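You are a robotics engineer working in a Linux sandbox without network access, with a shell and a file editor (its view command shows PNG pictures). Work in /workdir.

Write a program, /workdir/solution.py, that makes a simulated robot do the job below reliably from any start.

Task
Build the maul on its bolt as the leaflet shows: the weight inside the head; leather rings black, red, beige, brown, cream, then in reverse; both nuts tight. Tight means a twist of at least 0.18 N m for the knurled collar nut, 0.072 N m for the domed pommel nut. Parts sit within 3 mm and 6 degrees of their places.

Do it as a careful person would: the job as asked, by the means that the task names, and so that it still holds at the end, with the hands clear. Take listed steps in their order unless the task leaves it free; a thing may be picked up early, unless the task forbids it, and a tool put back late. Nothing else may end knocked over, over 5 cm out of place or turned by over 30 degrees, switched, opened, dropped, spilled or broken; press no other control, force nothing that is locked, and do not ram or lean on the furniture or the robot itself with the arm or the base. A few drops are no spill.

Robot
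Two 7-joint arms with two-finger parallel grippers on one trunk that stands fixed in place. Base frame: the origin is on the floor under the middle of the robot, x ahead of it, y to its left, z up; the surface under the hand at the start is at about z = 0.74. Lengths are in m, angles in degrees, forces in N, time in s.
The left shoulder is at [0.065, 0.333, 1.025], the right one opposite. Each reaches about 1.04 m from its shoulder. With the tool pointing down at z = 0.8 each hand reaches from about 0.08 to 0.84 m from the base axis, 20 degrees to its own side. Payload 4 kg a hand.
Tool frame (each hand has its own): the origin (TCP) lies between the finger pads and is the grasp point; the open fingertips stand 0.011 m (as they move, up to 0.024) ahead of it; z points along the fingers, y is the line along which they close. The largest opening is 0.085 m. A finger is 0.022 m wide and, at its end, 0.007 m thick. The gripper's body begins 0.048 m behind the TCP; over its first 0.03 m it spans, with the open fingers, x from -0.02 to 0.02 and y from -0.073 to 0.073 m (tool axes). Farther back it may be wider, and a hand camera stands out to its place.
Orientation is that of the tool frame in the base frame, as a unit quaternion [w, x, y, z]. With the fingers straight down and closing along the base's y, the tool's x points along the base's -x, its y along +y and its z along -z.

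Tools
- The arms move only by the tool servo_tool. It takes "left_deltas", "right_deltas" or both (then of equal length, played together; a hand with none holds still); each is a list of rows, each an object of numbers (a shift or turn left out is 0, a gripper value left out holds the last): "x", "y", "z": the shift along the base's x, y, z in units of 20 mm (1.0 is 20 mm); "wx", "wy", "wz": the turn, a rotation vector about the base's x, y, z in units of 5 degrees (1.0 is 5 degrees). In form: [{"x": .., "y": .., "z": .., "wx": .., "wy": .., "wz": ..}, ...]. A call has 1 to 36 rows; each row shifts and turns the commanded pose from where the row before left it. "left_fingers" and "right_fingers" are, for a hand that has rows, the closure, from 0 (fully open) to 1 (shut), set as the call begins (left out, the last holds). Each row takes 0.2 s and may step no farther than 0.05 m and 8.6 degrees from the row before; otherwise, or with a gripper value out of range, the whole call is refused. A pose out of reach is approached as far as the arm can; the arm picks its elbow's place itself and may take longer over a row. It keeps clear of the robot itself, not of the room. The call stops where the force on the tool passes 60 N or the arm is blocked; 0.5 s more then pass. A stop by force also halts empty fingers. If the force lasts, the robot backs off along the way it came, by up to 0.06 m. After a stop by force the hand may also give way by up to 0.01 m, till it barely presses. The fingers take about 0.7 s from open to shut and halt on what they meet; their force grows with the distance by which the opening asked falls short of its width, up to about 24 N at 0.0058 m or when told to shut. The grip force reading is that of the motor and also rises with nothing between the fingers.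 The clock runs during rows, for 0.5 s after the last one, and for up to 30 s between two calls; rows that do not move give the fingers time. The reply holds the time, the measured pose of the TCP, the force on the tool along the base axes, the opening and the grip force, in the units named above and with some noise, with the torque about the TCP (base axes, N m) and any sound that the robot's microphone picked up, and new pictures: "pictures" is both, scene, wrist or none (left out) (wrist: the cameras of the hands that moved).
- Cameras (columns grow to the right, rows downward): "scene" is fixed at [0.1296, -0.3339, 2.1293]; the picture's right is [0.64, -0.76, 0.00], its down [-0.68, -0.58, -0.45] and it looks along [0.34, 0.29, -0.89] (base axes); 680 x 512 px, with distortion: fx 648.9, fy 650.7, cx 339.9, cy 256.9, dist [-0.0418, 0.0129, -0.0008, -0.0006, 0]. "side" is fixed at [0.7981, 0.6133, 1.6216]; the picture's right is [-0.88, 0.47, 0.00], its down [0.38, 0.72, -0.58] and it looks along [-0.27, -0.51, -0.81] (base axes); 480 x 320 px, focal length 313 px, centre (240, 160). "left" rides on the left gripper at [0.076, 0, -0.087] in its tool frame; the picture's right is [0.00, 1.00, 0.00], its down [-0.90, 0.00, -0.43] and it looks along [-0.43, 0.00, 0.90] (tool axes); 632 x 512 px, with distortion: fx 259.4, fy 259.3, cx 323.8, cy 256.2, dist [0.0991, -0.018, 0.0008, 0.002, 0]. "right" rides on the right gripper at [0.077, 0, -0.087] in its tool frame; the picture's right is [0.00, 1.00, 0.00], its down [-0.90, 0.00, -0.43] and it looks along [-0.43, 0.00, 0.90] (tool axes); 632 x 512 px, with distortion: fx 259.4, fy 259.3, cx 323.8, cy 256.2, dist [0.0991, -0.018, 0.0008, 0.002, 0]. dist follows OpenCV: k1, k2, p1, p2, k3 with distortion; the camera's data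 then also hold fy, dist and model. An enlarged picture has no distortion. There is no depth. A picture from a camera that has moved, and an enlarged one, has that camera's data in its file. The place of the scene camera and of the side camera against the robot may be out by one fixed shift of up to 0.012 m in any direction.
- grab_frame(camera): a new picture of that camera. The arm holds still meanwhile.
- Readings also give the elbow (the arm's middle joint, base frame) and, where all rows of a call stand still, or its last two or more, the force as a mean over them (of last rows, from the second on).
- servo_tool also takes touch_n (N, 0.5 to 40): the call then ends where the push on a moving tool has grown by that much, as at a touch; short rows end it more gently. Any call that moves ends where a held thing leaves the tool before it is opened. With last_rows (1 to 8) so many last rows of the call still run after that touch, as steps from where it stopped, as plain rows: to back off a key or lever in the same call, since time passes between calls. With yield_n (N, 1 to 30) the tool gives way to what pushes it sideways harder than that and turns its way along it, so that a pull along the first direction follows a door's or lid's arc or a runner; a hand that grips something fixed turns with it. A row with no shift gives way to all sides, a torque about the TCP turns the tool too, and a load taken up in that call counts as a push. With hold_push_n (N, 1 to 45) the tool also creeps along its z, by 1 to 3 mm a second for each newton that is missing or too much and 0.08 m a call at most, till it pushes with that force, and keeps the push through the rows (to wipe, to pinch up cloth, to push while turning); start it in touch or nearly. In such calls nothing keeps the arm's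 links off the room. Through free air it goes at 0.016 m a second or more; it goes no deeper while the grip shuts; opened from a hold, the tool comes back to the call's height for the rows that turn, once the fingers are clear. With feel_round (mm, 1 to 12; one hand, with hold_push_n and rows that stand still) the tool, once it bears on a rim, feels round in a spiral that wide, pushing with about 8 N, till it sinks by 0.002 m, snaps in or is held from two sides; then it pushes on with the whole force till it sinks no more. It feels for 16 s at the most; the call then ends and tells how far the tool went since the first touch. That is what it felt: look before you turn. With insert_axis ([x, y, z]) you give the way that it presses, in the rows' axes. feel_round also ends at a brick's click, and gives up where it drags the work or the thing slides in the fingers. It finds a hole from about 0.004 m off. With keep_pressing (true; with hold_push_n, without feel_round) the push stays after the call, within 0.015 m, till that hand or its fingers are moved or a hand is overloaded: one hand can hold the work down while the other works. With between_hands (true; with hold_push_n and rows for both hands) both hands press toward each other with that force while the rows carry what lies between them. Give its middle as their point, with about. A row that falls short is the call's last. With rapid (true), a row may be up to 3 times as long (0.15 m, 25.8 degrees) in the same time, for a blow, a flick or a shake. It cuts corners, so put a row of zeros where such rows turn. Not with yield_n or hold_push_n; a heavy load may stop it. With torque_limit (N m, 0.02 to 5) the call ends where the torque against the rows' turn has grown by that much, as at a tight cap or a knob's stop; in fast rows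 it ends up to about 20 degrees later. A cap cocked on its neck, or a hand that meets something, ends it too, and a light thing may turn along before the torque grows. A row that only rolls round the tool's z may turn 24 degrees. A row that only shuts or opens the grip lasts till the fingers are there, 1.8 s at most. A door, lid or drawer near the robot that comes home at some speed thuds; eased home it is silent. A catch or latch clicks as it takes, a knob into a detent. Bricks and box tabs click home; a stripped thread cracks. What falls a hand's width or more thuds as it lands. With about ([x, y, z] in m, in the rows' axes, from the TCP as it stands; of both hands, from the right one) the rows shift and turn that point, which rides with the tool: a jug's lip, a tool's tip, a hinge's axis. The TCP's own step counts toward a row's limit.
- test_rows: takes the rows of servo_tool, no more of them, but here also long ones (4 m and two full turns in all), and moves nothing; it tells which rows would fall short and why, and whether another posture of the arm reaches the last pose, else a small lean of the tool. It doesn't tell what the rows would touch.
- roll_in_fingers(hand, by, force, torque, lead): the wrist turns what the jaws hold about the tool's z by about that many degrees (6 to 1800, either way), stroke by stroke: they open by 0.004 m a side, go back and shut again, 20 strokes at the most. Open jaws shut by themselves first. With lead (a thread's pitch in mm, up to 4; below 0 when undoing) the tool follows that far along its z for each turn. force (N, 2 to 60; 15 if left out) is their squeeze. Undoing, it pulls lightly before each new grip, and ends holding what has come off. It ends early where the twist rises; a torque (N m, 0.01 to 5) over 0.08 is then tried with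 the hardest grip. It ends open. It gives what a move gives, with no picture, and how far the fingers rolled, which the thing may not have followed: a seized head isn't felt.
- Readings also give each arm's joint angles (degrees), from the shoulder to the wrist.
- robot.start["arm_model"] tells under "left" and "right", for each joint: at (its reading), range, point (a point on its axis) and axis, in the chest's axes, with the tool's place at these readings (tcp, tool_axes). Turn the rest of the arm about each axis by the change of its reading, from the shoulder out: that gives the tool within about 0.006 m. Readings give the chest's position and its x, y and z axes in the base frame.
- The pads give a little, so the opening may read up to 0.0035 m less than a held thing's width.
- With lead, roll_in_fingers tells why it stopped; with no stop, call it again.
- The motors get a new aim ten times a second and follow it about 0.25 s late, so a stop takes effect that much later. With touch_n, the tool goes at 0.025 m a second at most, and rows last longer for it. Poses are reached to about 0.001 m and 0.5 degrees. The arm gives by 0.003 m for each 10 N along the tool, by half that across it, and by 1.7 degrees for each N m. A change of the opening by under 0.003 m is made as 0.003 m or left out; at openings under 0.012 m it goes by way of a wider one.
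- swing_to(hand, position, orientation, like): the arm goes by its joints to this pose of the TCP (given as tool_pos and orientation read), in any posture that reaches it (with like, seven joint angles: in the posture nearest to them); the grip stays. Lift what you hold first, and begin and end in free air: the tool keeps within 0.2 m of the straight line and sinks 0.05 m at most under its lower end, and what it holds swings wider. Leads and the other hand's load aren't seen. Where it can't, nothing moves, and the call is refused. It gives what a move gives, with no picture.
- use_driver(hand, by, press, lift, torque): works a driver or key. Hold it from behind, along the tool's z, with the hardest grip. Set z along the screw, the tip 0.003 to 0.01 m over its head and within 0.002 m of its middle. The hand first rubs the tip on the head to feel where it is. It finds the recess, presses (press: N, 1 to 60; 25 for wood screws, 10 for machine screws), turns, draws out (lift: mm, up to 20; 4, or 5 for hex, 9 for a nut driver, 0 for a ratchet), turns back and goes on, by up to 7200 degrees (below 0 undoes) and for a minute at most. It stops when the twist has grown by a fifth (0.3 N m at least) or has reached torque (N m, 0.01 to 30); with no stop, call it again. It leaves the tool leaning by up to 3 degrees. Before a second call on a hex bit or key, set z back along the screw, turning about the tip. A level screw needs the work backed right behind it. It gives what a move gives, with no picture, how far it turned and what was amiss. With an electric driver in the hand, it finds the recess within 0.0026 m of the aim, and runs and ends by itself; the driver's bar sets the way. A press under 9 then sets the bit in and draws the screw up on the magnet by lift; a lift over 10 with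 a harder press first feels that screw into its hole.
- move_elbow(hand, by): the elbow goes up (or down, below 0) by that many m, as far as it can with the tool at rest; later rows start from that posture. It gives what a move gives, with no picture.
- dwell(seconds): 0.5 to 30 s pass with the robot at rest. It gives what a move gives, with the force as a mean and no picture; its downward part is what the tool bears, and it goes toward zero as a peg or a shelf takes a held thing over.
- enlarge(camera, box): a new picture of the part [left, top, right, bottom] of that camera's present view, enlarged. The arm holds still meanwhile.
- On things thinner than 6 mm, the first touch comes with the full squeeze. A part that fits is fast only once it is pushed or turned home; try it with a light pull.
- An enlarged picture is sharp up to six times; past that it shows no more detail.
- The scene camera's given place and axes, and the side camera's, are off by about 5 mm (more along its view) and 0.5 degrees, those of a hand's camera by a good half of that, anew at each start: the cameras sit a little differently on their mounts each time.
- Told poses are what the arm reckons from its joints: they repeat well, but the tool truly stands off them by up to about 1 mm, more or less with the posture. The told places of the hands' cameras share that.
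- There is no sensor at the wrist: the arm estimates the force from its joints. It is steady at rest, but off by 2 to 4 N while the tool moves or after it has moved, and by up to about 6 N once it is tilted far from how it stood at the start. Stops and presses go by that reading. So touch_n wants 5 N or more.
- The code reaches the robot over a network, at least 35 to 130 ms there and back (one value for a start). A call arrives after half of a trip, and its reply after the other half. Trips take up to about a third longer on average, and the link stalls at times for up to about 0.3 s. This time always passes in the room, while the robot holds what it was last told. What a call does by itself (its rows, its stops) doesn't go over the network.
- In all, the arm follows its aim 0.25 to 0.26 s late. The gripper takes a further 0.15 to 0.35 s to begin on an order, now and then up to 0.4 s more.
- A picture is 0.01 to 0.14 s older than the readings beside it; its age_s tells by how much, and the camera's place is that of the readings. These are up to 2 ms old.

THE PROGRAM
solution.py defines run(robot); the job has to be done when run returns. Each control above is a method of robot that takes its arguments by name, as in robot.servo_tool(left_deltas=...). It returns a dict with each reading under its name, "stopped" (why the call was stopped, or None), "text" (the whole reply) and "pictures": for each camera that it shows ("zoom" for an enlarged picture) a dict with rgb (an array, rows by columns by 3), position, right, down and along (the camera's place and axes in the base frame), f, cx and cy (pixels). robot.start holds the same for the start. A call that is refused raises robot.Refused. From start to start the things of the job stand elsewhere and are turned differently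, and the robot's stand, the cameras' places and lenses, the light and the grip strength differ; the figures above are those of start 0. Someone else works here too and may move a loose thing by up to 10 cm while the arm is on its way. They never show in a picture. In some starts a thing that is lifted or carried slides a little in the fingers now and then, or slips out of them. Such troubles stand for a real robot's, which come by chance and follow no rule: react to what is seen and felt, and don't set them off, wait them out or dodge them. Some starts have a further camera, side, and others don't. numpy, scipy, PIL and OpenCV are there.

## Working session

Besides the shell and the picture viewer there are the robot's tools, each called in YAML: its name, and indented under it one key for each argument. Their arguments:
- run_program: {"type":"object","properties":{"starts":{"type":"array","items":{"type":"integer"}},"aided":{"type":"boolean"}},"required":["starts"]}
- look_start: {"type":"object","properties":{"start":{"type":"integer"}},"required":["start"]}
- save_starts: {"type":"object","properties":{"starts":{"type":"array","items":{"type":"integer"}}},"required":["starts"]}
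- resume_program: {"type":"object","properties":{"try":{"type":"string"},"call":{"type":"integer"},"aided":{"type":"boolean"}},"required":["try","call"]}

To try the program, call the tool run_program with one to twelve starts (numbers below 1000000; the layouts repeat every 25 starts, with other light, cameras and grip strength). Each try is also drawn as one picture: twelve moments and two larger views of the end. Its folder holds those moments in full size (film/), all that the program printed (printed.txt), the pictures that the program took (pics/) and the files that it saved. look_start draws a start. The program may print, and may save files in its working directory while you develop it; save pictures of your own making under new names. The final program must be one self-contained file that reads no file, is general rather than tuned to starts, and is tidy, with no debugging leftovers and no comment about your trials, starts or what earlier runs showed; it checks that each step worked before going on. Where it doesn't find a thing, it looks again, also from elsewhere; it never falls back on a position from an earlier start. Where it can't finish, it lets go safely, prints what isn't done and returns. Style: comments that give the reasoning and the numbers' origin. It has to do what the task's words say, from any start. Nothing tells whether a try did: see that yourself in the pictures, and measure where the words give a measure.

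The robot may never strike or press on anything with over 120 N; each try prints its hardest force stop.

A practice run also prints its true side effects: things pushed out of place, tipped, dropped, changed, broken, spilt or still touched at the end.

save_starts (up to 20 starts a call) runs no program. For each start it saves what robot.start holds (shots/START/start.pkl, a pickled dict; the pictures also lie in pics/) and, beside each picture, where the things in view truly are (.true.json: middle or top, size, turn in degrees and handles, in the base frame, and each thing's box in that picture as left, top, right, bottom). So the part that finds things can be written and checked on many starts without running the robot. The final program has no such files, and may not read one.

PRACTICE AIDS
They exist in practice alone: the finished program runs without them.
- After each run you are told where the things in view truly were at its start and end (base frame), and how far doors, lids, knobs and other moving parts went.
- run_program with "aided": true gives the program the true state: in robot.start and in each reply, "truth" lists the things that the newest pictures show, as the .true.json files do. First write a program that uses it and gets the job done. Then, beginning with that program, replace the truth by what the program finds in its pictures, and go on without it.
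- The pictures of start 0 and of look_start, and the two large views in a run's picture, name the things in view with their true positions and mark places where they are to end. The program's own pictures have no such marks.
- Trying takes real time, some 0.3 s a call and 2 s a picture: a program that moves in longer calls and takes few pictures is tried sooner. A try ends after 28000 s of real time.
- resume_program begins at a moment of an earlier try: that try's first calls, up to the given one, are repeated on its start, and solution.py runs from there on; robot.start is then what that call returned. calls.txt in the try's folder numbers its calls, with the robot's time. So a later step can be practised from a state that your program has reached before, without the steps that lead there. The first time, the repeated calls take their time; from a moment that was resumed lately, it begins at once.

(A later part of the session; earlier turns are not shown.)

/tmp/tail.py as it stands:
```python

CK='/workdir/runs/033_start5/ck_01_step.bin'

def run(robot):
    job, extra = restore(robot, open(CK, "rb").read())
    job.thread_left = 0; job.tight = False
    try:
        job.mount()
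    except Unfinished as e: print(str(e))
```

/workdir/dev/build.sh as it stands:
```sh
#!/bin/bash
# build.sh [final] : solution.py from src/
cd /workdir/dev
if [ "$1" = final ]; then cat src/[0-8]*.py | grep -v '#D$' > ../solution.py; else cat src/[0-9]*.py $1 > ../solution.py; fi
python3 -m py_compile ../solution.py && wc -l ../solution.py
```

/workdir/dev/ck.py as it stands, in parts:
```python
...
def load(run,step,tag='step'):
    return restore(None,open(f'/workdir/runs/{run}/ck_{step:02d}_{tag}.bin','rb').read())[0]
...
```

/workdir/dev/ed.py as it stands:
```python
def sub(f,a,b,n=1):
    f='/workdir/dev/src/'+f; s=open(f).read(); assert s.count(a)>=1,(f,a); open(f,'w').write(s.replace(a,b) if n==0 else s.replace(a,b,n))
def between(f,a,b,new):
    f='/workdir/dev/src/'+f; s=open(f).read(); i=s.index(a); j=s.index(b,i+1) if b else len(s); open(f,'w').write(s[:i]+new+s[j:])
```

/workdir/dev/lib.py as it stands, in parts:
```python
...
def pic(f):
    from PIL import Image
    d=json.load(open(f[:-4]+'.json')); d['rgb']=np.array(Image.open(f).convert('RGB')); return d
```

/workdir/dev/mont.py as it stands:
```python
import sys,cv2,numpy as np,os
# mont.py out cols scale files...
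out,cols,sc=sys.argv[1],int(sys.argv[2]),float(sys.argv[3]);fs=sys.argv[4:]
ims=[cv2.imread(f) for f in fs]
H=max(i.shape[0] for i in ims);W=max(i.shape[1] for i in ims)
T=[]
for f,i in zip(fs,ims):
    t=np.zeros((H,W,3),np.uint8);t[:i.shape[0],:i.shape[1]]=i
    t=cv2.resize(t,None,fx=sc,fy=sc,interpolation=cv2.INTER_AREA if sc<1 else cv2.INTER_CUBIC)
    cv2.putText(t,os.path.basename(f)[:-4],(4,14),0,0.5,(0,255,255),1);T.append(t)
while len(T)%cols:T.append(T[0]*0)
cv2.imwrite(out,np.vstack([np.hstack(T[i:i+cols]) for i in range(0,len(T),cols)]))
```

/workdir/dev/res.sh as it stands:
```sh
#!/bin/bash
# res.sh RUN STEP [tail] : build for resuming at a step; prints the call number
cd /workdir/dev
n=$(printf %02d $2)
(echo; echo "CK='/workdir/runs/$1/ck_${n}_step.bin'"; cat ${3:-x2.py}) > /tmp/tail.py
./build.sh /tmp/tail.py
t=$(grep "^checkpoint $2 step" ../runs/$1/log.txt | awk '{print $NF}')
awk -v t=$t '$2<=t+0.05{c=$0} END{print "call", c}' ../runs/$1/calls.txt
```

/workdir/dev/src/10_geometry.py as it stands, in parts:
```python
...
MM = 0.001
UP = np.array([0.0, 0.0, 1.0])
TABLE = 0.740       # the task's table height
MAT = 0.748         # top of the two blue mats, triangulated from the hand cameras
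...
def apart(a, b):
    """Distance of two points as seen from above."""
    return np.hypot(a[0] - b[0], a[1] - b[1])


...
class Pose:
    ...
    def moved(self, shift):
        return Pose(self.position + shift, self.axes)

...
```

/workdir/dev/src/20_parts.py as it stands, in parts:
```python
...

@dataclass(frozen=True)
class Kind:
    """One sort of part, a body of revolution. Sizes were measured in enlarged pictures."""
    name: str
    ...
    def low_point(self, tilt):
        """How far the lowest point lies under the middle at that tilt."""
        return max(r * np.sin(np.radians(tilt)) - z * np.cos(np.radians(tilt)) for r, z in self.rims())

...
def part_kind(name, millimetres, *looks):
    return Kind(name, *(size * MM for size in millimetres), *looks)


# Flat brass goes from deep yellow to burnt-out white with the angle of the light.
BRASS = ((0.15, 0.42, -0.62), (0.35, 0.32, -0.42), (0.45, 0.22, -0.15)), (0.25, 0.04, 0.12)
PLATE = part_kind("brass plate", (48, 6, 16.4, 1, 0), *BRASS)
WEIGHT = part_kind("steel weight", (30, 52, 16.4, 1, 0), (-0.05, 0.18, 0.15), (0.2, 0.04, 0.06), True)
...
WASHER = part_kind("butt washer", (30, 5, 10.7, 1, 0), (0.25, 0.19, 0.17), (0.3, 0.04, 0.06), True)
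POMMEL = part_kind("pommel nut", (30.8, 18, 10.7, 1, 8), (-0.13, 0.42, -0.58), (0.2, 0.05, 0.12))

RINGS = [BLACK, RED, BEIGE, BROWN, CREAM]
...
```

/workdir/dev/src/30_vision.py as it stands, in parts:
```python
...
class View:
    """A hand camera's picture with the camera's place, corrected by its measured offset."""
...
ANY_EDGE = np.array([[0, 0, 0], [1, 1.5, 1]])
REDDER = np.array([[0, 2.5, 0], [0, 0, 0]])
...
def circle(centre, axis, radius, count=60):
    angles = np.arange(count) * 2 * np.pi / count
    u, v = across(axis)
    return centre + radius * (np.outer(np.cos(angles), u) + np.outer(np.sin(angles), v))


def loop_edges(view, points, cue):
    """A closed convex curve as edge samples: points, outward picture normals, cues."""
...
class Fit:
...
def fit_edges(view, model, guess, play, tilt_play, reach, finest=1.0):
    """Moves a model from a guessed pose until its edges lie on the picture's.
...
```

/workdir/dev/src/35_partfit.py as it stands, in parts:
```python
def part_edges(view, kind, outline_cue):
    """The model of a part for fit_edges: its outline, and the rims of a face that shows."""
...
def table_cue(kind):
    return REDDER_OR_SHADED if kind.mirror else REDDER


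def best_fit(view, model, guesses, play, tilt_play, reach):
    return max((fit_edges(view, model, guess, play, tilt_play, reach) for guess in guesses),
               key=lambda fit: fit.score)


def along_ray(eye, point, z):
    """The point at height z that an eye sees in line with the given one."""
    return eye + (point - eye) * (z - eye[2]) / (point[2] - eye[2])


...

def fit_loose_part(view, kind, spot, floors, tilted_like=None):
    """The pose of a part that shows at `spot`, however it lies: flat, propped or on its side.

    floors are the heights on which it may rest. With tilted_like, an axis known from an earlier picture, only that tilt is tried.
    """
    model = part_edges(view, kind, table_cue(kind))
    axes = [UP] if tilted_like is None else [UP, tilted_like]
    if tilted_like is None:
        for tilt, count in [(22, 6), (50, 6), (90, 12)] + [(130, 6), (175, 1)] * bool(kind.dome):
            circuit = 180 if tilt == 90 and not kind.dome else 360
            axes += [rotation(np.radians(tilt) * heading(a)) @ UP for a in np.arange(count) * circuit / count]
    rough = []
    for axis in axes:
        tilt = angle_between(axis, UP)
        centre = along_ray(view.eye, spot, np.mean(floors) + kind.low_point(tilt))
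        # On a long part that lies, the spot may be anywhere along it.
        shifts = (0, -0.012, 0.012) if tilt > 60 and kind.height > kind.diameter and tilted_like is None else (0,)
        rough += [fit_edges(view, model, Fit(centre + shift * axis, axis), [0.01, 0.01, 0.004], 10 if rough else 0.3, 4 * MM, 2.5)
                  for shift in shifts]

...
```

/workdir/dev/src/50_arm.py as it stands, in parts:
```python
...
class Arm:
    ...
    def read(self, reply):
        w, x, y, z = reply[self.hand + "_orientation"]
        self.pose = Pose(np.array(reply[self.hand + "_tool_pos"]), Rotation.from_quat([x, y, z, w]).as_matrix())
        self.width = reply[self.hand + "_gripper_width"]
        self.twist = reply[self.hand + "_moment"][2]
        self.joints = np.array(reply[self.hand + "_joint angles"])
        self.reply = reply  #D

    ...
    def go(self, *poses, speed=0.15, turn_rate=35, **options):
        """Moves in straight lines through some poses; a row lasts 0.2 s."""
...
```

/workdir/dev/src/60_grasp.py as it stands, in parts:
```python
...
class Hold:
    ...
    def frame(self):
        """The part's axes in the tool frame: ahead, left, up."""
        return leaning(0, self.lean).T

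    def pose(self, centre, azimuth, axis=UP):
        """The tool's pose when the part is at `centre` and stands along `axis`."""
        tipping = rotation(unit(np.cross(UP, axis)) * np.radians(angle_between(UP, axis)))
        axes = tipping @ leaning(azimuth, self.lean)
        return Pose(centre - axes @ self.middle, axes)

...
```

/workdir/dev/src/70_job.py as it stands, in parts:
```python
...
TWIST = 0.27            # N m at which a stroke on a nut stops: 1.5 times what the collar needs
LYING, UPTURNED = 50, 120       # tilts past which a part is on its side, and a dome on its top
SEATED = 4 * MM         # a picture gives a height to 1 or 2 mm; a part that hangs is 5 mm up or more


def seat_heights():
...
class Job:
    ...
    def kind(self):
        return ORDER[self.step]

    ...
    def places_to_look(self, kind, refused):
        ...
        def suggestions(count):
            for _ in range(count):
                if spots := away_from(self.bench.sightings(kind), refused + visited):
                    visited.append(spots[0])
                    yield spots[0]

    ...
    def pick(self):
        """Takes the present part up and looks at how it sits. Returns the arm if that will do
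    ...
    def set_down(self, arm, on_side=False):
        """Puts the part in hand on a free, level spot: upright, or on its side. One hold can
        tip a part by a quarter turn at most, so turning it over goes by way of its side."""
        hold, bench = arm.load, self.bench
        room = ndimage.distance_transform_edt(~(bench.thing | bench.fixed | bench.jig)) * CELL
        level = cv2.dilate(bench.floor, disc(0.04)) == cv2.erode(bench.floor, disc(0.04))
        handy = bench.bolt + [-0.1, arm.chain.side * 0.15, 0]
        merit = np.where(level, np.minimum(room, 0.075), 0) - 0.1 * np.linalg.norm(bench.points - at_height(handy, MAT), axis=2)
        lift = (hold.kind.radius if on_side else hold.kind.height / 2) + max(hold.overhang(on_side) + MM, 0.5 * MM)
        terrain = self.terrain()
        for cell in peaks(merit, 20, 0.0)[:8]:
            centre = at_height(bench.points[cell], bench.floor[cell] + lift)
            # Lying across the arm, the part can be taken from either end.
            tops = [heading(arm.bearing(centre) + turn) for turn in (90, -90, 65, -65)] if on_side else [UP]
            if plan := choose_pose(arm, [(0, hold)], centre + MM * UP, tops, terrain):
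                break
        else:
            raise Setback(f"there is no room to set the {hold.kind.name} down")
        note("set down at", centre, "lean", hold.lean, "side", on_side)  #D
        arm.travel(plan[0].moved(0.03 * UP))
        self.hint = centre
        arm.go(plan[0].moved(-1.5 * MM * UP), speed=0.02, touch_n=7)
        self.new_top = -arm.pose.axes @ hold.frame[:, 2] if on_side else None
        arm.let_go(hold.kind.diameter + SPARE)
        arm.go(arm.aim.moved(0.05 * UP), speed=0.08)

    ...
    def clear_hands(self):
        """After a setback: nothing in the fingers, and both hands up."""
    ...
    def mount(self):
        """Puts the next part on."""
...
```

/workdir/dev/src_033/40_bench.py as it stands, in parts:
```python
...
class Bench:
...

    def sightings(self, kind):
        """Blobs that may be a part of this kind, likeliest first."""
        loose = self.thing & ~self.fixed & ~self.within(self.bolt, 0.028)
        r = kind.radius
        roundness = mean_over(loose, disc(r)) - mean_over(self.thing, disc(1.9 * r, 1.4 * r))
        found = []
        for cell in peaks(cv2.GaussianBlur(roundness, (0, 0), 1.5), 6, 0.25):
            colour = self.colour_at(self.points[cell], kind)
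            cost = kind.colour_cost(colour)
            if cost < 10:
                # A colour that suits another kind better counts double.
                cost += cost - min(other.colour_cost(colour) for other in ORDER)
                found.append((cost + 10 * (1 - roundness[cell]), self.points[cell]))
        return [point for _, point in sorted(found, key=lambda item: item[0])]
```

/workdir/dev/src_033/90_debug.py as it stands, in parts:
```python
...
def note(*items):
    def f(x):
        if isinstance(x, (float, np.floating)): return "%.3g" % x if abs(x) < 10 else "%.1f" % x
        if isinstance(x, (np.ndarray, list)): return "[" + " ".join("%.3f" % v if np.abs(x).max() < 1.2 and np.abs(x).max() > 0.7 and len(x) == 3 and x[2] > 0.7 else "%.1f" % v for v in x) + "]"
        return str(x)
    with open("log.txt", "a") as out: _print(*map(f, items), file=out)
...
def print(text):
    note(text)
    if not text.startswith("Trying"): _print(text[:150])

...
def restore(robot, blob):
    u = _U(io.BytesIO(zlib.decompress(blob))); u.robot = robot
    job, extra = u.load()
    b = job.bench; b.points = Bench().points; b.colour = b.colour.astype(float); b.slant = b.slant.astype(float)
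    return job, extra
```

resume_program:
  try: "033_start1"
  call: 287
  aided: true

```text
start 1: the program ran to its end; ended at 954 s after 255 calls; force stops 0; side effects: none; picture: runs/038_start1/film.png
truly, at the start (base frame, m): brass head plate middle [0.625, 0.375, 0.759], turned -90.0 degrees; nylon head middle [0.734, 0.385, 0.774], turned -5.0 degrees; brass head plate middle [0.715, 0.295, 0.759], turned -90.0 degrees; steel weight middle [0.726, 0.188, 0.774], turned -1.0 degrees; black leather ring middle [0.484, -0.122, 0.751], turned -131.0 degrees; red leather ring middle [0.457, 0.331, 0.745], turned -33.0 degrees; beige leather ring middle [0.659, -0.129, 0.753], turned -95.0 degrees; brown leather ring middle [0.652, 0.255, 0.753], turned -137.0 degrees; cream leather ring middle [0.646, -0.253, 0.753], turned -41.0 degrees; cream leather ring middle [0.537, 0.403, 0.753], turned -61.0 degrees; brown leather ring middle [0.492, -0.362, 0.751], turned 125.0 degrees; beige leather ring middle [0.619, -0.367, 0.751], turned -148.0 degrees; red leather ring middle [0.333, -0.101, 0.745], turned -67.0 degrees; black leather ring middle [0.375, 0.375, 0.745], turned -39.0 degrees; butt washer middle [0.625, -0.315, 0.758], turned -90.0 degrees; knurled collar nut middle [0.571, 0.171, 0.754], turned -89.0 degrees
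truly, at the end (base frame, m): brass head plate middle [0.625, 0.031, 0.825], turned -122.0 degrees; nylon head middle [0.626, 0.031, 0.796], turned -40.0 degrees; brass head plate middle [0.625, 0.03, 0.767], turned -113.0 degrees; steel weight middle [0.625, 0.031, 0.796], turned -18.0 degrees; black leather ring middle [0.484, -0.122, 0.751], turned -131.0 degrees; red leather ring middle [0.457, 0.331, 0.745], turned -33.0 degrees; beige leather ring middle [0.659, -0.129, 0.753], turned -95.0 degrees; brown leather ring middle [0.652, 0.255, 0.753], turned -137.0 degrees; cream leather ring middle [0.646, -0.253, 0.753], turned -41.0 degrees; cream leather ring middle [0.537, 0.403, 0.753], turned -61.0 degrees; brown leather ring middle [0.492, -0.362, 0.751], turned 125.0 degrees; beige leather ring middle [0.619, -0.367, 0.751], turned -148.0 degrees; red leather ring middle [0.333, -0.101, 0.745], turned -67.0 degrees; black leather ring middle [0.375, 0.375, 0.745], turned -39.0 degrees; butt washer middle [0.625, -0.315, 0.758], turned -90.0 degrees; knurled collar nut middle [0.625, 0.03, 0.834], turned -131.0 degrees
```

```bash
cd /workdir/runs; grep -v "STOP.*torque" $(ls -d 0* | tail -1)/log.txt | grep -v "miss" | cut -c1-160
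```

```text
on bolt [-0.423 0.300 1.106] 0.626 {err 1.1 1.7 1.1 tilt 180 yaw 73.0}
set down at [0.530 0.234 0.764] lean 42 side True
left STOP stopped in row 7 (left hand): the held thing left the tool; the commanded pose is now the measured one [0.525 0.214 0.778] [-0.7 3.1 -1.3]
Trying again: the collar nut slipped out of the fingers.
identify collar nut [536.4 402.4 762.1] 33.6 0.259 {err -2.6 150.4 -1.9 tilt 90 yaw 29.0} colour [42.9 23.9 2.5]
identify collar nut [719.9 -155.1 753.8] 0 0.286 {err 180.9 -407.1 -10.2 tilt 90 yaw 29.0} colour [-21.4 40.1 -47.8]
identify collar nut [646.7 -249.2 760.6] 27.6 0.359 {err 107.7 -501.2 -3.4 tilt 90 yaw 29.0} colour [32.6 27.3 -0.4]
identify collar nut [627.3 383.4 764.1] 90.0 0.411 {err 88.3 131.4 0.1 tilt 90 yaw 29.0} colour [16.6 34.0 -5.6]
identify collar nut [714.8 305.7 764.2] 86.2 0.35 {err 175.8 53.7 0.2 tilt 90 yaw 29.0} colour [10.6 37.2 -10.7]
identify collar nut [624.2 -313.5 760.0] 25.9 0.202 {err 85.2 -565.5 -4.0 tilt 90 yaw 29.0} colour [44.9 20.6 17.3]
identify collar nut [620.7 -363.1 749.2] 12.4 0.356 {err 81.7 -615.1 -14.8 tilt 90 yaw 29.0} colour [12.7 40.8 -20.6]
identify collar nut [659.3 -125.9 746.0] 0 0.307 {err 120.3 -377.9 -18.0 tilt 90 yaw 29.0} colour [19.0 38.8 -13.5]
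identify collar nut [540.4 253.7 764.3] 89.0 0.648 {err 1.4 1.7 0.3 tilt 90 yaw 29.0} colour [-37.5 20.9 2.5]
closer [546.0 254.5 756.1] 88.1 0.79 {err 7.0 2.5 -7.9 tilt 90 yaw 29.0}
closer [541.1 253.5 764.0] 89.8 0.77 {err 2.1 1.5 0.0 tilt 90 yaw 29.0}
  foot 749.9 748.0
final [541.1 253.5 764.0] 89.8 0.77 {err 2.1 1.5 0.0 tilt 90 yaw 29.0}
grasp left az 129.2 lean 50 roll 3.27e-17 overhang -1.5
in hand [-0.1 0.0 -1.1] 50.1 0.838 w 0.0315 {err -0.1 0.5 0.5 tilt 90 yaw 29.0}
line up [0.0 0.0 -0.1] 50.1 0.87 tip [-0.0 -0.5 0.0] 0.905
  lowered 956.5 short 0 F [-2.0 1.2 1.5] {err -22.1 10.5 -17.3 tilt 1 yaw -124.0}
  lowered 849.0 short 0 F [-2.7 1.9 1.5] {err -22.6 10.8 -124.0 tilt 1 yaw -124.0}
  lowered 845.0 short 0 F [-3.3 1.8 4.2] {err -23.2 10.1 -125.7 tilt 1 yaw -124.0}
on bolt [0.2 0.5 12.5] 0.683 {err 1.7 1.3 0.5 tilt 0 yaw -158.0}
checkpoint 4 screw t 618.1
stroke z 834.4 left 0.439 2081.0 11.0 False 10
stroke z 834.5 left -0.00611 2161.1 20.0 False 10
stroke z 834.4 left -0.147 2186.4 25.3 False 10
stroke z 834.1 left -0.179 2192.2 5.79 False 10
stroke z 834.4 left -0.209 2197.6 5.38 False 10
on bolt [-0.186 0.687 0.956] 0.632 {err 1.3 1.6 1.0 tilt 0 yaw -131.0}
```

```bash
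cd /workdir/dev; python3 - <<'E'
from ed import *
J='70_job.py'
sub(J,'''        self.hint = centre
        arm.go(plan[0].moved(-1.5 * MM * UP), speed=0.02, touch_n=7)
        self.new_top = -arm.pose.axes @ hold.frame[:, 2] if on_side else None
''','''        self.hint, self.new_top = centre, -plan[0].axes @ hold.frame[:, 2] if on_side else None
        arm.go(plan[0].moved(-1.5 * MM * UP), speed=0.02, touch_n=7)
''')
sub(J,'self.bench.sightings(kind)','self.bench.sightings(kind, self.hint)',0)
sub('40_bench.py','''    def sightings(self, kind):
        """Blobs that may be a part of this kind, likeliest first."""''','''    def sightings(self, kind, hint):
        """Blobs that may be a part of this kind, likeliest first. The hint is where it was last, if known."""''')
sub('40_bench.py','''                found.append((cost + 10''','''                if hint is not None and apart(hint, self.points[cell]) < 0.035:
                    cost /= 3
                found.append((cost + 10''')
sub('20_parts.py','''# Flat brass goes from deep yellow to burnt-out white with the angle of the light.
BRASS = ((0.15, 0.42, -0.62), (0.35, 0.32, -0.42), (0.45, 0.22, -0.15)), (0.25, 0.04, 0.12)
''','''# A brass face goes from deep yellow to burnt-out white with the angle of the light; a side mirrors the table.
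BRASS = ((0.15, 0.42, -0.62), (0.35, 0.32, -0.42), (0.45, 0.22, -0.15), (-0.37, 0.23, -0.2)), (0.25, 0.04, 0.12)
''')
E
cat > x6.py <<'E'

def run(robot):
    global measure_hold
    job, extra = restore(robot, open(CK, "rb").read())
    job.thread_left = 0; job.tight = False; job.new_top = None; job.failed = []; job.threading = None; job.hint = None
    arm = job.pick()
    job.set_down(arm, on_side=True)
    mh, tops = measure_hold, Job.tops
    measure_hold = lambda view, tool, hold, play: (hold, 0.9)
    Job.tops = lambda self, fit: [-fit.axis]
    job.pick()
    measure_hold, Job.tops = mh, tops
    note("NOW FLIPPED")
    job.failed = []
    for _ in range(4):
        try:
            if job.pick(): break
        except Setback as s:
            print(f"Trying again: {s}."); job.clear_hands()
E
sed -i 's/    if kind is POMMEL: note(t)\n//' src/90_debug.py; grep -v "if kind is POMMEL: note" src/90_debug.py > /tmp/a && cp /tmp/a src/90_debug.py; ./res.sh 033_start14 16 x6.py
```

```text
1742 ../solution.py
call 691 1113.1 s enlarge
```

resume_program:
  try: "033_start14"
  call: 691
  aided: true

```text
start 14: the program crashed; ended at 1156 s after 24 calls; force stops 0; side effects: none; picture: runs/039_start14/film.png
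truly, at the start (base frame, m): brass head plate middle [0.675, 0.175, 0.759], turned -90.0 degrees; nylon head middle [0.765, 0.175, 0.774], turned -90.0 degrees; brass head plate middle [0.765, 0.095, 0.759], turned -90.0 degrees; steel weight middle [0.792, -0.018, 0.774], turned 92.0 degrees; black leather ring middle [0.423, -0.49, 0.745], turned 160.0 degrees; red leather ring middle [0.445, -0.012, 0.745], turned -141.0 degrees; beige leather ring middle [0.744, -0.443, 0.753], turned 165.0 degrees; brown leather ring middle [0.636, 0.003, 0.753], turned -15.0 degrees; cream leather ring middle [0.705, -0.311, 0.753], turned -143.0 degrees; cream leather ring middle [0.56, -0.014, 0.753], turned -143.0 degrees; brown leather ring middle [0.486, -0.316, 0.745], turned -82.0 degrees; beige leather ring middle [0.668, -0.379, 0.753], turned -89.0 degrees; red leather ring middle [0.566, -0.437, 0.753], turned 3.0 degrees; black leather ring middle [0.508, 0.071, 0.745], turned 52.0 degrees; butt washer middle [0.675, -0.515, 0.758], turned -90.0 degrees; knurled collar nut middle [0.706, 0.007, 0.754], turned -31.0 degrees
truly, at the end (base frame, m): brass head plate middle [0.675, -0.17, 0.767], turned -119.0 degrees; nylon head middle [0.674, -0.171, 0.796], turned -120.0 degrees; brass head plate middle [0.675, -0.171, 0.825], turned -115.0 degrees; steel weight middle [0.675, -0.171, 0.796], turned 75.0 degrees; black leather ring middle [0.675, -0.17, 0.845], turned 138.0 degrees; red leather ring middle [0.675, -0.17, 0.925], turned -83.0 degrees; beige leather ring middle [0.675, -0.17, 0.915], turned -173.0 degrees; brown leather ring middle [0.675, -0.17, 0.905], turned -41.0 degrees; cream leather ring middle [0.675, -0.17, 0.885], turned -159.0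 degrees; cream leather ring middle [0.675, -0.17, 0.895], turned -148.0 degrees; brown leather ring middle [0.675, -0.17, 0.875], turned -10.0 degrees; beige leather ring middle [0.675, -0.17, 0.865], turned -68.0 degrees; red leather ring middle [0.675, -0.17, 0.855], turned 30.0 degrees; black leather ring middle [0.675, -0.171, 0.935], turned 41.0 degrees; butt washer middle [0.675, -0.171, 0.942], turned -64.0 degrees; knurled collar nut middle [0.675, -0.17, 0.834], turned -57.0 degrees
Traceback (most recent call last):
  File "solution.py", line 1730, in run
    job.set_down(arm, on_side=True)
    ~~~~~~~~~~~~^^^^^^^^^^^^^^^^^^^
  File "solution.py", line 1353, in set_down
    hold, bench = arm.load, self.bench
                  ^^^^^^^^
AttributeError: 'NoneType' object has no attribute 'load'
```

```bash
cd /workdir/runs; grep -v "STOP.*torque" $(ls -d 0* | tail -1)/log.txt | grep -v "miss" | cut -c1-160
```

```text
identify pommel nut [741.9 -567.3 754.4] 23.8 0.762  colour [-20.7 42.1 -63.3]
closer [741.5 -567.1 754.8] 25.7 0.639 
closer [741.1 -566.4 754.5] 25.0 0.557 
  foot 741.4 740.0
final [741.0 -566.4 754.4] 20.8 0.594 
grasp right az -27.3 lean 38 roll -0.251 overhang -2.5
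in hand [0.642 -0.018 0.825] 38.0 0.71 w 0.031 
set down at [0.614 -0.360 0.757] lean 38.0 side False
```

```bash
cd /workdir/dev; sed -i 's/    arm = job.pick()$/    arm = job.pick() or job.pick()/' x6.py; ./res.sh 033_start14 16 x6.py
```

```text
1742 ../solution.py
call 691 1113.1 s enlarge
```

resume_program:
  try: "033_start14"
  call: 691
  aided: true

```text
start 14: the program crashed; ended at 1242 s after 69 calls; force stops 0; side effects: none; picture: runs/040_start14/film.png
truly, at the start (base frame, m): brass head plate middle [0.675, 0.175, 0.759], turned -90.0 degrees; nylon head middle [0.765, 0.175, 0.774], turned -90.0 degrees; brass head plate middle [0.765, 0.095, 0.759], turned -90.0 degrees; steel weight middle [0.792, -0.018, 0.774], turned 92.0 degrees; black leather ring middle [0.423, -0.49, 0.745], turned 160.0 degrees; red leather ring middle [0.445, -0.012, 0.745], turned -141.0 degrees; beige leather ring middle [0.744, -0.443, 0.753], turned 165.0 degrees; brown leather ring middle [0.636, 0.003, 0.753], turned -15.0 degrees; cream leather ring middle [0.705, -0.311, 0.753], turned -143.0 degrees; cream leather ring middle [0.56, -0.014, 0.753], turned -143.0 degrees; brown leather ring middle [0.486, -0.316, 0.745], turned -82.0 degrees; beige leather ring middle [0.668, -0.379, 0.753], turned -89.0 degrees; red leather ring middle [0.566, -0.437, 0.753], turned 3.0 degrees; black leather ring middle [0.508, 0.071, 0.745], turned 52.0 degrees; butt washer middle [0.675, -0.515, 0.758], turned -90.0 degrees; knurled collar nut middle [0.706, 0.007, 0.754], turned -31.0 degrees
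truly, at the end (base frame, m): brass head plate middle [0.675, -0.17, 0.767], turned -119.0 degrees; nylon head middle [0.674, -0.171, 0.796], turned -120.0 degrees; brass head plate middle [0.675, -0.171, 0.825], turned -115.0 degrees; black leather ring middle [0.675, -0.17, 0.845], turned 138.0 degrees; red leather ring middle [0.675, -0.17, 0.925], turned -83.0 degrees; beige leather ring middle [0.675, -0.17, 0.915], turned -173.0 degrees; brown leather ring middle [0.675, -0.17, 0.905], turned -41.0 degrees; cream leather ring middle [0.675, -0.17, 0.885], turned -159.0 degrees; cream leather ring middle [0.675, -0.17, 0.895], turned -148.0 degrees; brown leather ring middle [0.675, -0.17, 0.875], turned -10.0 degrees; beige leather ring middle [0.675, -0.17, 0.865], turned -68.0 degrees; red leather ring middle [0.675, -0.17, 0.855], turned 30.0 degrees; black leather ring middle [0.675, -0.171, 0.935], turned 41.0 degrees; butt washer middle [0.675, -0.171, 0.942], turned -64.0 degrees; knurled collar nut middle [0.675, -0.17, 0.834], turned -57.0 degrees; domed pommel nut middle [0.555, -0.302, 0.754], turned -47.0 degrees
Traceback (most recent call last):
  File "solution.py", line 1734, in run
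    job.pick()
    ~~~~~~~~^^
  File "solution.py", line 1347, in pick
    self.set_down(arm)
    ~~~~~~~~~~~~~^^^^^
  File "solution.py", line 1369, in set_down
    arm.travel(plan[0].moved(0.03 * UP))
    ~~~~~~~~~~^^^^^^^^^^^^^^^^^^^^^^^^^^
  File "solution.py", line 825, in travel
    self.rise()
    ~~~~~~~~~^^
  File "solution.py", line 805, in rise
    if low and not self.go(self.aim.at_height(CRUISE), speed=0.15 if self.load else 0.22):
                   ~~~~~~~^^^^^^^^^^^^^^^^^^^^^^^^^^^^^^^^^^^^^^^^^^^^^^^^^^^^^^^^^^^^^^^
  File "solution.py", line 771, in go
    if not self.finish(self.robot.servo_tool(**{self.hand + "_deltas": rows}, **options)):
           ~~~~~~~~~~~^^^^^^^^^^^^^^^^^^^^^^^^^^^^^^^^^^^^^^^^^^^^^^^^^^^^^^^^^^^^^^^^^^^
  File "solution.py", line 751, in finish
    raise Setback(f"the {name} slipped out of the fingers")
<run_path>.Setback: the pommel nut slipped out of the fingers
```

```bash
cd /workdir/runs; d=$(ls -d 0* | tail -1); grep -v "STOP.*torque" $d/log.txt | grep -v "miss" | cut -c1-160; ls $d/pics | grep png | sort -n | tr '\n' ' '
```

```text
identify pommel nut [742.1 -567.1 754.5] 24.1 0.759 {err 0.1 -1.1 -0.5 tilt 27 yaw 152.0} colour [-20.1 42.3 -63.8]
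closer [741.2 -567.3 754.8] 26.1 0.639 {err -0.8 -1.3 -0.2 tilt 27 yaw 152.0}
closer [740.9 -566.3 754.0] 23.3 0.59 {err -1.1 -0.3 -1.0 tilt 27 yaw 152.0}
  foot 741.7 740.0
final [741.0 -566.3 754.4] 25.0 0.556 {err -1.0 -0.3 -0.6 tilt 27 yaw 152.0}
grasp right az -27.5 lean 38 roll -0.299 overhang -2.5
in hand [0.320 0.065 0.988] 38.0 0.648 w 0.0302 {err -0.6 -0.9 0.6 tilt 25 yaw 151.0}
set down at [0.614 -0.360 0.757] lean 38.0 side False
identify pommel nut [614.8 -361.6 757.2] 0 0.558 {err -0.2 -0.6 0.2 tilt 0 yaw -171.0} colour [-21.7 41.5 -56.6]
closer [614.1 -361.4 757.6] 0 0.621 {err -0.9 -0.4 0.6 tilt 0 yaw -171.0}
closer [614.1 -361.6 758.2] 0 0.628 {err -0.9 -0.6 1.2 tilt 0 yaw -171.0}
  foot 748.6 748.0
final [614.1 -361.6 758.2] 0 0.628 {err -0.9 -0.6 1.2 tilt 0 yaw -171.0}
grasp right az 0 lean 38 roll 0 overhang -2.5
in hand [0.1 -0.0 0.3] 38.0 0.75 w 0.0302 {err -0.4 -1.2 1.8 tilt 0 yaw -171.0}
set down at [0.552 -0.268 0.757] lean 38.0 side True
identify pommel nut [551.0 -270.7 755.7] 88.1 0.635 {err -0.0 -0.7 -0.3 tilt 90 yaw 7.0} colour [-23.4 29.9 -37.2]
closer [547.1 -273.8 763.5] 89.3 0.465 {err -3.9 -3.8 7.5 tilt 90 yaw 7.0}
closer [549.4 -271.4 763.0] 89.8 0.585 {err -1.6 -1.4 7.0 tilt 90 yaw 7.0}
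  foot 740.8 740.0
final [550.3 -271.0 756.0] 87.4 0.574 {err -0.7 -1.0 0.0 tilt 90 yaw 7.0}
grasp right az -90.0 lean 50 roll 3.35e-17 overhang -2.5
in hand [0.0 0.0 0.0] 50 0.9 w 0.031 {err -0.2 -1.5 0.1 tilt 90 yaw 7.0}
set down at [0.584 -0.354 0.757] lean 50 side False
right STOP stopped in row 8 (right hand): the held thing left the tool; the commanded pose is now the measured one [0.552 -0.289 1.050] [1.1 1.3 0.1]
TEXT heard: thud
752_zoom.png 756_right.png 757_zoom.png 761_zoom.png 765_zoom.png 770_zoom.png 780_right.png 781_zoom.png 785_zoom.png 790_zoom.png 795_zoom.png 805_right.png 806_zoom.png 810_zoom.png 814_zoom.png 822_zoom.png 
```

```bash
cd /workdir/dev; cat > x6.py <<'E'

def run(robot):
    global measure_hold
    job, extra = restore(robot, open(CK, "rb").read())
    job.thread_left = 0; job.tight = False; job.new_top = None; job.failed = []; job.threading = None; job.hint = np.array([0.555, -0.302, 0.754])
    for a in job.arms: a.read(robot.start); a.aim = a.pose
    mh, tops = measure_hold, Job.tops
    st = {}
    def fake(self, fit):
        st["lying"] = LYING < fit.tilt < UPTURNED
        return [-fit.axis] if st["lying"] else tops(self, fit)
    Job.tops = fake
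    measure_hold = lambda view, tool, hold, play: (hold, 0.9) if st["lying"] else mh(view, tool, hold, play)
    for _ in range(8):
        try:
            if arm := job.pick(): job.set_down(arm, on_side=True)
            elif st["lying"]: break
        except Setback as s:
            print(f"Trying again: {s}."); job.clear_hands()
    measure_hold, Job.tops = mh, tops
    note("NOW FLIPPED")
    job.failed = []
    for _ in range(5):
        try:
            if job.pick(): break
        except Setback as s:
            print(f"Trying again: {s}."); job.clear_hands()
E
./res.sh 033_start14 16 x6.py; tail -2 ../runs/040_start14/calls.txt
```

```text
1750 ../solution.py
call 691 1113.1 s enlarge
759 1238.8 s enlarge
760 1241.5 s servo_tool
```

resume_program:
  try: "040_start14"
  call: 760
  aided: true

```text
start 14: the program ran to its end; ended at 1371 s after 67 calls; force stops 0; side effects: maul pommel is still touched; picture: runs/041_start14/film.png
truly, at the start (base frame, m): brass head plate middle [0.675, 0.175, 0.759], turned -90.0 degrees; nylon head middle [0.765, 0.175, 0.774], turned -90.0 degrees; brass head plate middle [0.765, 0.095, 0.759], turned -90.0 degrees; steel weight middle [0.792, -0.018, 0.774], turned 92.0 degrees; black leather ring middle [0.423, -0.49, 0.745], turned 160.0 degrees; red leather ring middle [0.445, -0.012, 0.745], turned -141.0 degrees; beige leather ring middle [0.744, -0.443, 0.753], turned 165.0 degrees; brown leather ring middle [0.636, 0.003, 0.753], turned -15.0 degrees; cream leather ring middle [0.705, -0.311, 0.753], turned -143.0 degrees; cream leather ring middle [0.56, -0.014, 0.753], turned -143.0 degrees; brown leather ring middle [0.486, -0.316, 0.745], turned -82.0 degrees; beige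 leather ring middle [0.668, -0.379, 0.753], turned -89.0 degrees; red leather ring middle [0.566, -0.437, 0.753], turned 3.0 degrees; black leather ring middle [0.508, 0.071, 0.745], turned 52.0 degrees; butt washer middle [0.675, -0.515, 0.758], turned -90.0 degrees; knurled collar nut middle [0.706, 0.007, 0.754], turned -31.0 degrees
truly, at the end (base frame, m): brass head plate middle [0.675, -0.17, 0.767], turned -119.0 degrees; nylon head middle [0.674, -0.171, 0.796], turned -120.0 degrees; brass head plate middle [0.675, -0.171, 0.825], turned -115.0 degrees; red leather ring middle [0.675, -0.17, 0.925], turned -83.0 degrees; beige leather ring middle [0.675, -0.17, 0.915], turned -173.0 degrees; brown leather ring middle [0.675, -0.17, 0.905], turned -41.0 degrees; cream leather ring middle [0.675, -0.17, 0.885], turned -159.0 degrees; cream leather ring middle [0.675, -0.17, 0.895], turned -148.0 degrees; brown leather ring middle [0.675, -0.17, 0.875], turned -10.0 degrees; beige leather ring middle [0.675, -0.17, 0.865], turned -68.0 degrees; black leather ring middle [0.675, -0.171, 0.935], turned 41.0 degrees; butt washer middle [0.675, -0.171, 0.942], turned -64.0 degrees; knurled collar nut middle [0.675, -0.17, 0.834], turned -57.0 degrees; domed pommel nut middle [0.587, -0.354, 0.807], turned 167.0 degrees; maul handle board middle [0.675, -0.435, 0.748], turned -90.0 degrees; maul bolt middle [0.675, -0.17, 0.854], turned -92.0 degrees
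```

```bash
cd /workdir/runs; d=$(ls -d 0* | tail -1); grep -v "STOP.*torque" $d/log.txt | grep -v "miss" | cut -c1-160; ls $d/pics | grep png | sort -n | tr '\n' ' '
```

```text
identify pommel nut [619.1 -368.7 757.2] 0 0.703 {err 0.1 -0.7 0.2 tilt 0 yaw -171.0} colour [-21.9 42.0 -59.6]
closer [618.5 -368.9 757.6] 0 0.65 {err -0.5 -0.9 0.6 tilt 0 yaw -171.0}
closer [618.9 -368.7 757.6] 0 0.532 {err -0.1 -0.7 0.6 tilt 0 yaw -171.0}
  foot 747.7 748.0
final [618.9 -368.6 757.4] 0 0.526 {err -0.1 -0.6 0.4 tilt 0 yaw -171.0}
grasp right az 0 lean 38 roll 0 overhang -2.5
in hand [0.287 -0.030 1.060] 38.0 0.731 w 0.0302 {err -0.5 -1.2 1.5 tilt 0 yaw -172.0}
set down at [0.552 -0.268 0.757] lean 38.0 side True
identify pommel nut [552.0 -270.4 755.7] 88.2 0.565 {err -0.0 -0.4 -0.3 tilt 90 yaw 7.0} colour [-24.8 33.2 -44.8]
closer [551.3 -271.3 755.4] 89.6 0.461 {err -0.7 -1.3 -0.6 tilt 90 yaw 7.0}
closer [551.1 -270.0 755.9] 87.5 0.581 {err -0.9 0.0 -0.1 tilt 90 yaw 7.0}
  foot 737.6 740.0
final [551.1 -270.0 755.9] 87.5 0.582 {err -0.9 0.0 -0.1 tilt 90 yaw 7.0}
grasp right az -90.3 lean 50 roll -6.58e-17 overhang -2.5
in hand [0.0 0.0 0.0] 50 0.9 w 0.0302 {err -0.5 -0.7 -0.1 tilt 90 yaw 8.0}
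set down at [0.586 -0.354 0.757] lean 50 side False
swing refused 3 [-18.7 35.3 -1.9 71.4 -37.0 92.8 -61.2] [-9.4 4.5 -6.5 124.0 -7.6 1.6 8.4]
NOW FLIPPED
identify pommel nut [587.5 -354.2 760.8] 13.5 0.797 {err 0.5 -0.2 3.8 tilt 180 yaw 167.0} colour [33.6 20.2 15.5]
closer [586.1 -354.3 764.6] 0 0.722 {err -0.9 -0.3 7.6 tilt 180 yaw 167.0}
closer [585.6 -354.2 765.2] 0 0.747 {err -1.4 -0.2 8.2 tilt 180 yaw 167.0}
  foot 756.5 748.0
final [585.6 -354.2 765.4] 0 0.749 {err -1.4 -0.2 8.4 tilt 180 yaw 167.0}
grasp right az 0 lean 38 roll 0 overhang -2.5
in hand [1.1 -0.0 -0.3] 38.0 0.83 w 0.0302 {err -0.5 -0.8 8.4 tilt 180 yaw 167.0}
827_right.png 828_zoom.png 832_zoom.png 834_zoom.png 839_zoom.png 849_right.png 850_zoom.png 854_zoom.png 859_zoom.png 866_zoom.png 878_right.png 879_zoom.png 883_zoom.png 887_zoom.png 892_zoom.png 
```

```bash
cd /workdir; P=runs/041_start14/pics; python3 dev/mont.py view/m.png 4 0.6 $P/{850,854,859,866,879,883,887,892}_zoom.png
```

```text
(no output)
```

View /workdir/view/m.png

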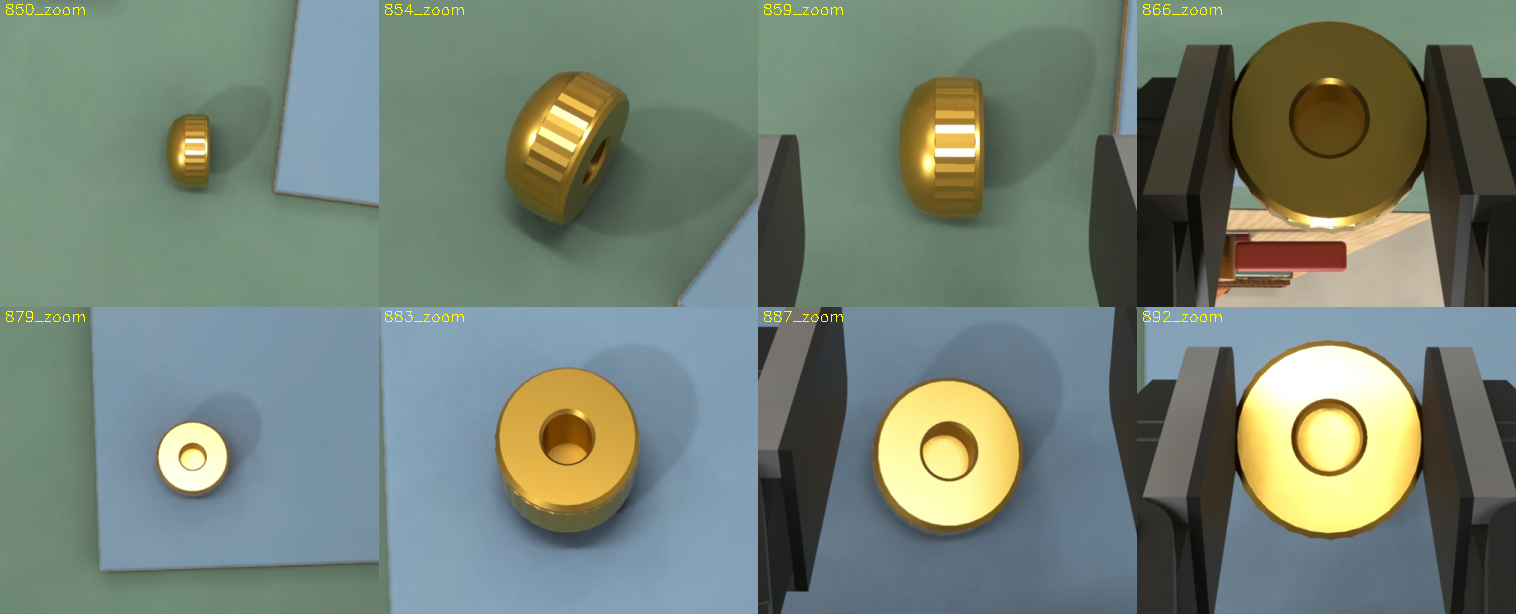

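```bash
cd /workdir/dev; python3 - <<'E'
from ed import *
sub('35_partfit.py','''    model = part_edges(view, kind, table_cue(kind))
    axes = [UP] if tilted_like is None else [UP, tilted_like]
    if tilted_like is None:
        for tilt, count in [(22, 6), (50, 6), (90, 12)] + [(130, 6), (175, 1)] * bool(kind.dome):
''','''    model = part_edges(view, kind, table_cue(kind))
    if kind.dome and (upturned := fit_upturned(view, kind, spot, floors)):
        return upturned
    axes = [UP] if tilted_like is None else [UP, tilted_like]
    if tilted_like is None:
        for tilt, count in [(22, 6), (50, 6), (90, 12)]:
''')
sub('35_partfit.py','''def fit_loose_part(''','''def fit_upturned(view, kind, spot, floors):
    """The pose of a domed part that rests on its dome, or None. The outline is much
    the same either way up, so it is the mouth of the hole that decides."""
    def mouth(centre, axis):
        return loop_edges(view, circle(centre - kind.height / 2 * axis, axis, (kind.hole + kind.funnel) / 2), ANY_EDGE)

    model = part_edges(view, kind, REDDER)
    guess = Fit(along_ray(view.eye, spot, np.mean(floors) + kind.height / 2), -UP)
    rough = fit_edges(view, model, guess, [0.01, 0.01, 0.004], 10, 4 * MM, 2.5)
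    guesses = [Fit(along_ray(view.eye, rough.centre, z + kind.low_point(rough.tilt)), rough.axis) for z in floors]
    fit = best_fit(view, model, guesses, [3 * MM, 3 * MM, 0.8 * MM], 5, 0.7 * MM)
    hole = fit_edges(view, mouth, fit, 0.5 * MM, 1, 0.7 * MM, 2)
    note("   upturned?", fit.tilt, fit.score, hole.score)  #D
    return fit if hole.score > 0.6 and fit.tilt > UPTURNED else None


def fit_loose_part(''')
sub('70_job.py','''LYING, UPTURNED = 50, 120       # tilts past which a part is on its side, and a dome on its top
''','')
sub('20_parts.py','''

@dataclass(frozen=True)''','''LYING, UPTURNED = 50, 120       # tilts past which a part is on its side, and a dome on its top


@dataclass(frozen=True)''')
sub('20_parts.py','''POMMEL = part_kind("pommel nut", (30.8, 18, 10.7, 1, 8), (-0.13, 0.42, -0.58), (0.2, 0.05, 0.12))''','''POMMEL = part_kind("pommel nut", (30.8, 18, 10.7, 1, 8),
                   ((-0.18, 0.42, -0.58), (0.35, 0.32, -0.42), (0.4, 0.21, 0.0)), (0.2, 0.05, 0.12))''')
E
cat > t3.py <<'E'
from ck import *
import lib
off=load('033_start14',16).right.offset
def note(*a): print(*[round(x,2) if isinstance(x,float) else x for x in a],end=' ')
lib.note=note
for n,c in ((828,(.619,-.368,.757)),(832,(.619,-.368,.757)),(834,(.619,-.368,.757)),(850,(.552,-.27,.756)),(854,(.552,-.27,.756)),(859,(.552,-.27,.756)),(879,(.587,-.354,.757)),(883,(.587,-.354,.757)),(887,(.587,-.354,.757))):
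    v=View(pic(f'/workdir/runs/041_start14/pics/{n}_zoom.png'),off)
    globals()['fit_upturned'].__globals__['note']=note
    f=fit_loose_part(v,POMMEL,np.array(c)+[.002,-.002,0],[TABLE,MAT] if n<860 and n>840 else [MAT]); print(n,(f.centre-c).round(4)*1000,round(f.tilt),round(f.score,2))
for n in (757,761,765,781,785,790):
    c=(.742,-.566,.755) if n<770 else (.615,-.361,.757)
    v=View(pic(f'/workdir/runs/040_start14/pics/{n}_zoom.png'),off)
    f=fit_loose_part(v,POMMEL,np.array(c)+[.002,-.002,0],[TABLE,MAT]); print(n,(f.centre-c).round(4)*1000,round(f.tilt),round(f.score,2))
E
OMP_NUM_THREADS=1 python3 t3.py
```

```text
   upturned? 177.38 0.42 0.32 828 [ 0.1 -0.7  0.2] 0 0.7
   upturned? 177.22 0.32 0.25 832 [-0.5 -0.9  0.6] 0 0.66
   upturned? 174.2 0.28 0.09 834 [-0.1 -0.6  0.5] 0 0.53
   upturned? 177.26 0.3 0.66 850 [ 0.6 -4.4 -7. ] 177 0.3
   upturned? 170.99 0.24 0.54 854 [-0.7 -1.4 -0.5] 90 0.46
   upturned? 178.7 0.23 0.46 859 [-1.6 -0.5  7.2] 90 0.59
   upturned? 177.88 0.59 0.87 879 [ 0.6 -0.6 -0.1] 178 0.59
   upturned? 177.49 0.57 0.74 883 [-0.6 -0.4  0.3] 177 0.57
   upturned? 176.55 0.56 0.86 887 [-1.4 -0.3 -0.2] 177 0.56
   upturned? 177.93 0.36 0.17 757 [ 0.1 -1.1 -0.5] 24 0.76
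   upturned? 171.96 0.28 0.18 761 [-0.9 -1.2  0.1] 26 0.66
   upturned? 167.95 0.35 0.1 765 [-1.  -0.4 -0.5] 26 0.6
   upturned? 171.42 0.43 0.31 781 [ 1.6 -0.6 -7.9] 0 0.58
   upturned? 175.56 0.3 0.24 785 [-0.9 -0.4  0.6] 0 0.63
   upturned? 178.31 0.3 0.11 790 [-0.9 -0.6  1.3] 0 0.63
```

```bash
cd /workdir/dev; python3 - <<'E'
from ed import *
sub('35_partfit.py','''    return fit if hole.score > 0.6 and fit.tilt > UPTURNED else None''','''    # Together they come to 1.3 and more; glints on the knurl or the dome stay under 1.
    return fit if fit.score + hole.score > 1.15 and fit.tilt > UPTURNED else None''')
sub('35_partfit.py','''    note("   upturned?", fit.tilt, fit.score, hole.score)  #D
''','')
E
cat > x7.py <<'E'

def run(robot):
    job, extra = restore(robot, open(CK, "rb").read())
    job.thread_left = 0; job.tight = False
    for a in job.arms: a.read(robot.start); a.aim = a.pose
    try:
        job.mount()
    except Unfinished as e: print(str(e))
E
./res.sh 033_start14 16 x7.py; tail -22 ../runs/041_start14/calls.txt | tr '\n' ';'
```

```text
1750 ../solution.py
call 691 1113.1 s enlarge
805 1335.5 s servo_tool;806 1337.7 s servo_tool;807 1338.8 s servo_tool;808 1340.2 s servo_tool;809 1342.7 s servo_tool;810 1346.3 s swing_to;811 1347.8 s servo_tool;812 1347.9 s grab_frame;813 1348.3 s enlarge;814 1351.0 s servo_tool;815 1352.3 s swing_to;816 1354.5 s servo_tool;817 1354.5 s enlarge;818 1356.3 s servo_tool;819 1361.4 s swing_to;820 1363.8 s servo_tool;821 1363.9 s enlarge;822 1365.9 s servo_tool;823 1368.2 s servo_tool;824 1369.8 s servo_tool;825 1371.3 s servo_tool;826 1371.4 s enlarge;
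```

resume_program:
  try: "041_start14"
  call: 811
  aided: true

```text
start 14: the program ran to its end; ended at 1795 s after 256 calls; force stops 0; side effects: none; picture: runs/042_start14/film.png
truly, at the start (base frame, m): brass head plate middle [0.675, 0.175, 0.759], turned -90.0 degrees; nylon head middle [0.765, 0.175, 0.774], turned -90.0 degrees; brass head plate middle [0.765, 0.095, 0.759], turned -90.0 degrees; steel weight middle [0.792, -0.018, 0.774], turned 92.0 degrees; black leather ring middle [0.423, -0.49, 0.745], turned 160.0 degrees; red leather ring middle [0.445, -0.012, 0.745], turned -141.0 degrees; beige leather ring middle [0.744, -0.443, 0.753], turned 165.0 degrees; brown leather ring middle [0.636, 0.003, 0.753], turned -15.0 degrees; cream leather ring middle [0.705, -0.311, 0.753], turned -143.0 degrees; cream leather ring middle [0.56, -0.014, 0.753], turned -143.0 degrees; brown leather ring middle [0.486, -0.316, 0.745], turned -82.0 degrees; beige leather ring middle [0.668, -0.379, 0.753], turned -89.0 degrees; red leather ring middle [0.566, -0.437, 0.753], turned 3.0 degrees; black leather ring middle [0.508, 0.071, 0.745], turned 52.0 degrees; butt washer middle [0.675, -0.515, 0.758], turned -90.0 degrees; knurled collar nut middle [0.706, 0.007, 0.754], turned -31.0 degrees
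truly, at the end (base frame, m): brass head plate middle [0.675, -0.17, 0.767], turned -119.0 degrees; nylon head middle [0.675, -0.171, 0.796], turned -120.0 degrees; brass head plate middle [0.675, -0.171, 0.825], turned -116.0 degrees; black leather ring middle [0.675, -0.17, 0.845], turned 135.0 degrees; red leather ring middle [0.675, -0.171, 0.925], turned -97.0 degrees; beige leather ring middle [0.675, -0.171, 0.915], turned 175.0 degrees; brown leather ring middle [0.675, -0.171, 0.905], turned -52.0 degrees; cream leather ring middle [0.675, -0.171, 0.885], turned -168.0 degrees; cream leather ring middle [0.675, -0.171, 0.895], turned -158.0 degrees; brown leather ring middle [0.675, -0.171, 0.875], turned -18.0 degrees; beige leather ring middle [0.675, -0.17, 0.865], turned -73.0 degrees; red leather ring middle [0.675, -0.17, 0.855], turned 26.0 degrees; black leather ring middle [0.675, -0.171, 0.935], turned 26.0 degrees; butt washer middle [0.675, -0.171, 0.942], turned -81.0 degrees; knurled collar nut middle [0.675, -0.17, 0.834], turned -58.0 degrees; domed pommel nut middle [0.675, -0.17, 0.954], turned -104.0 degrees
```

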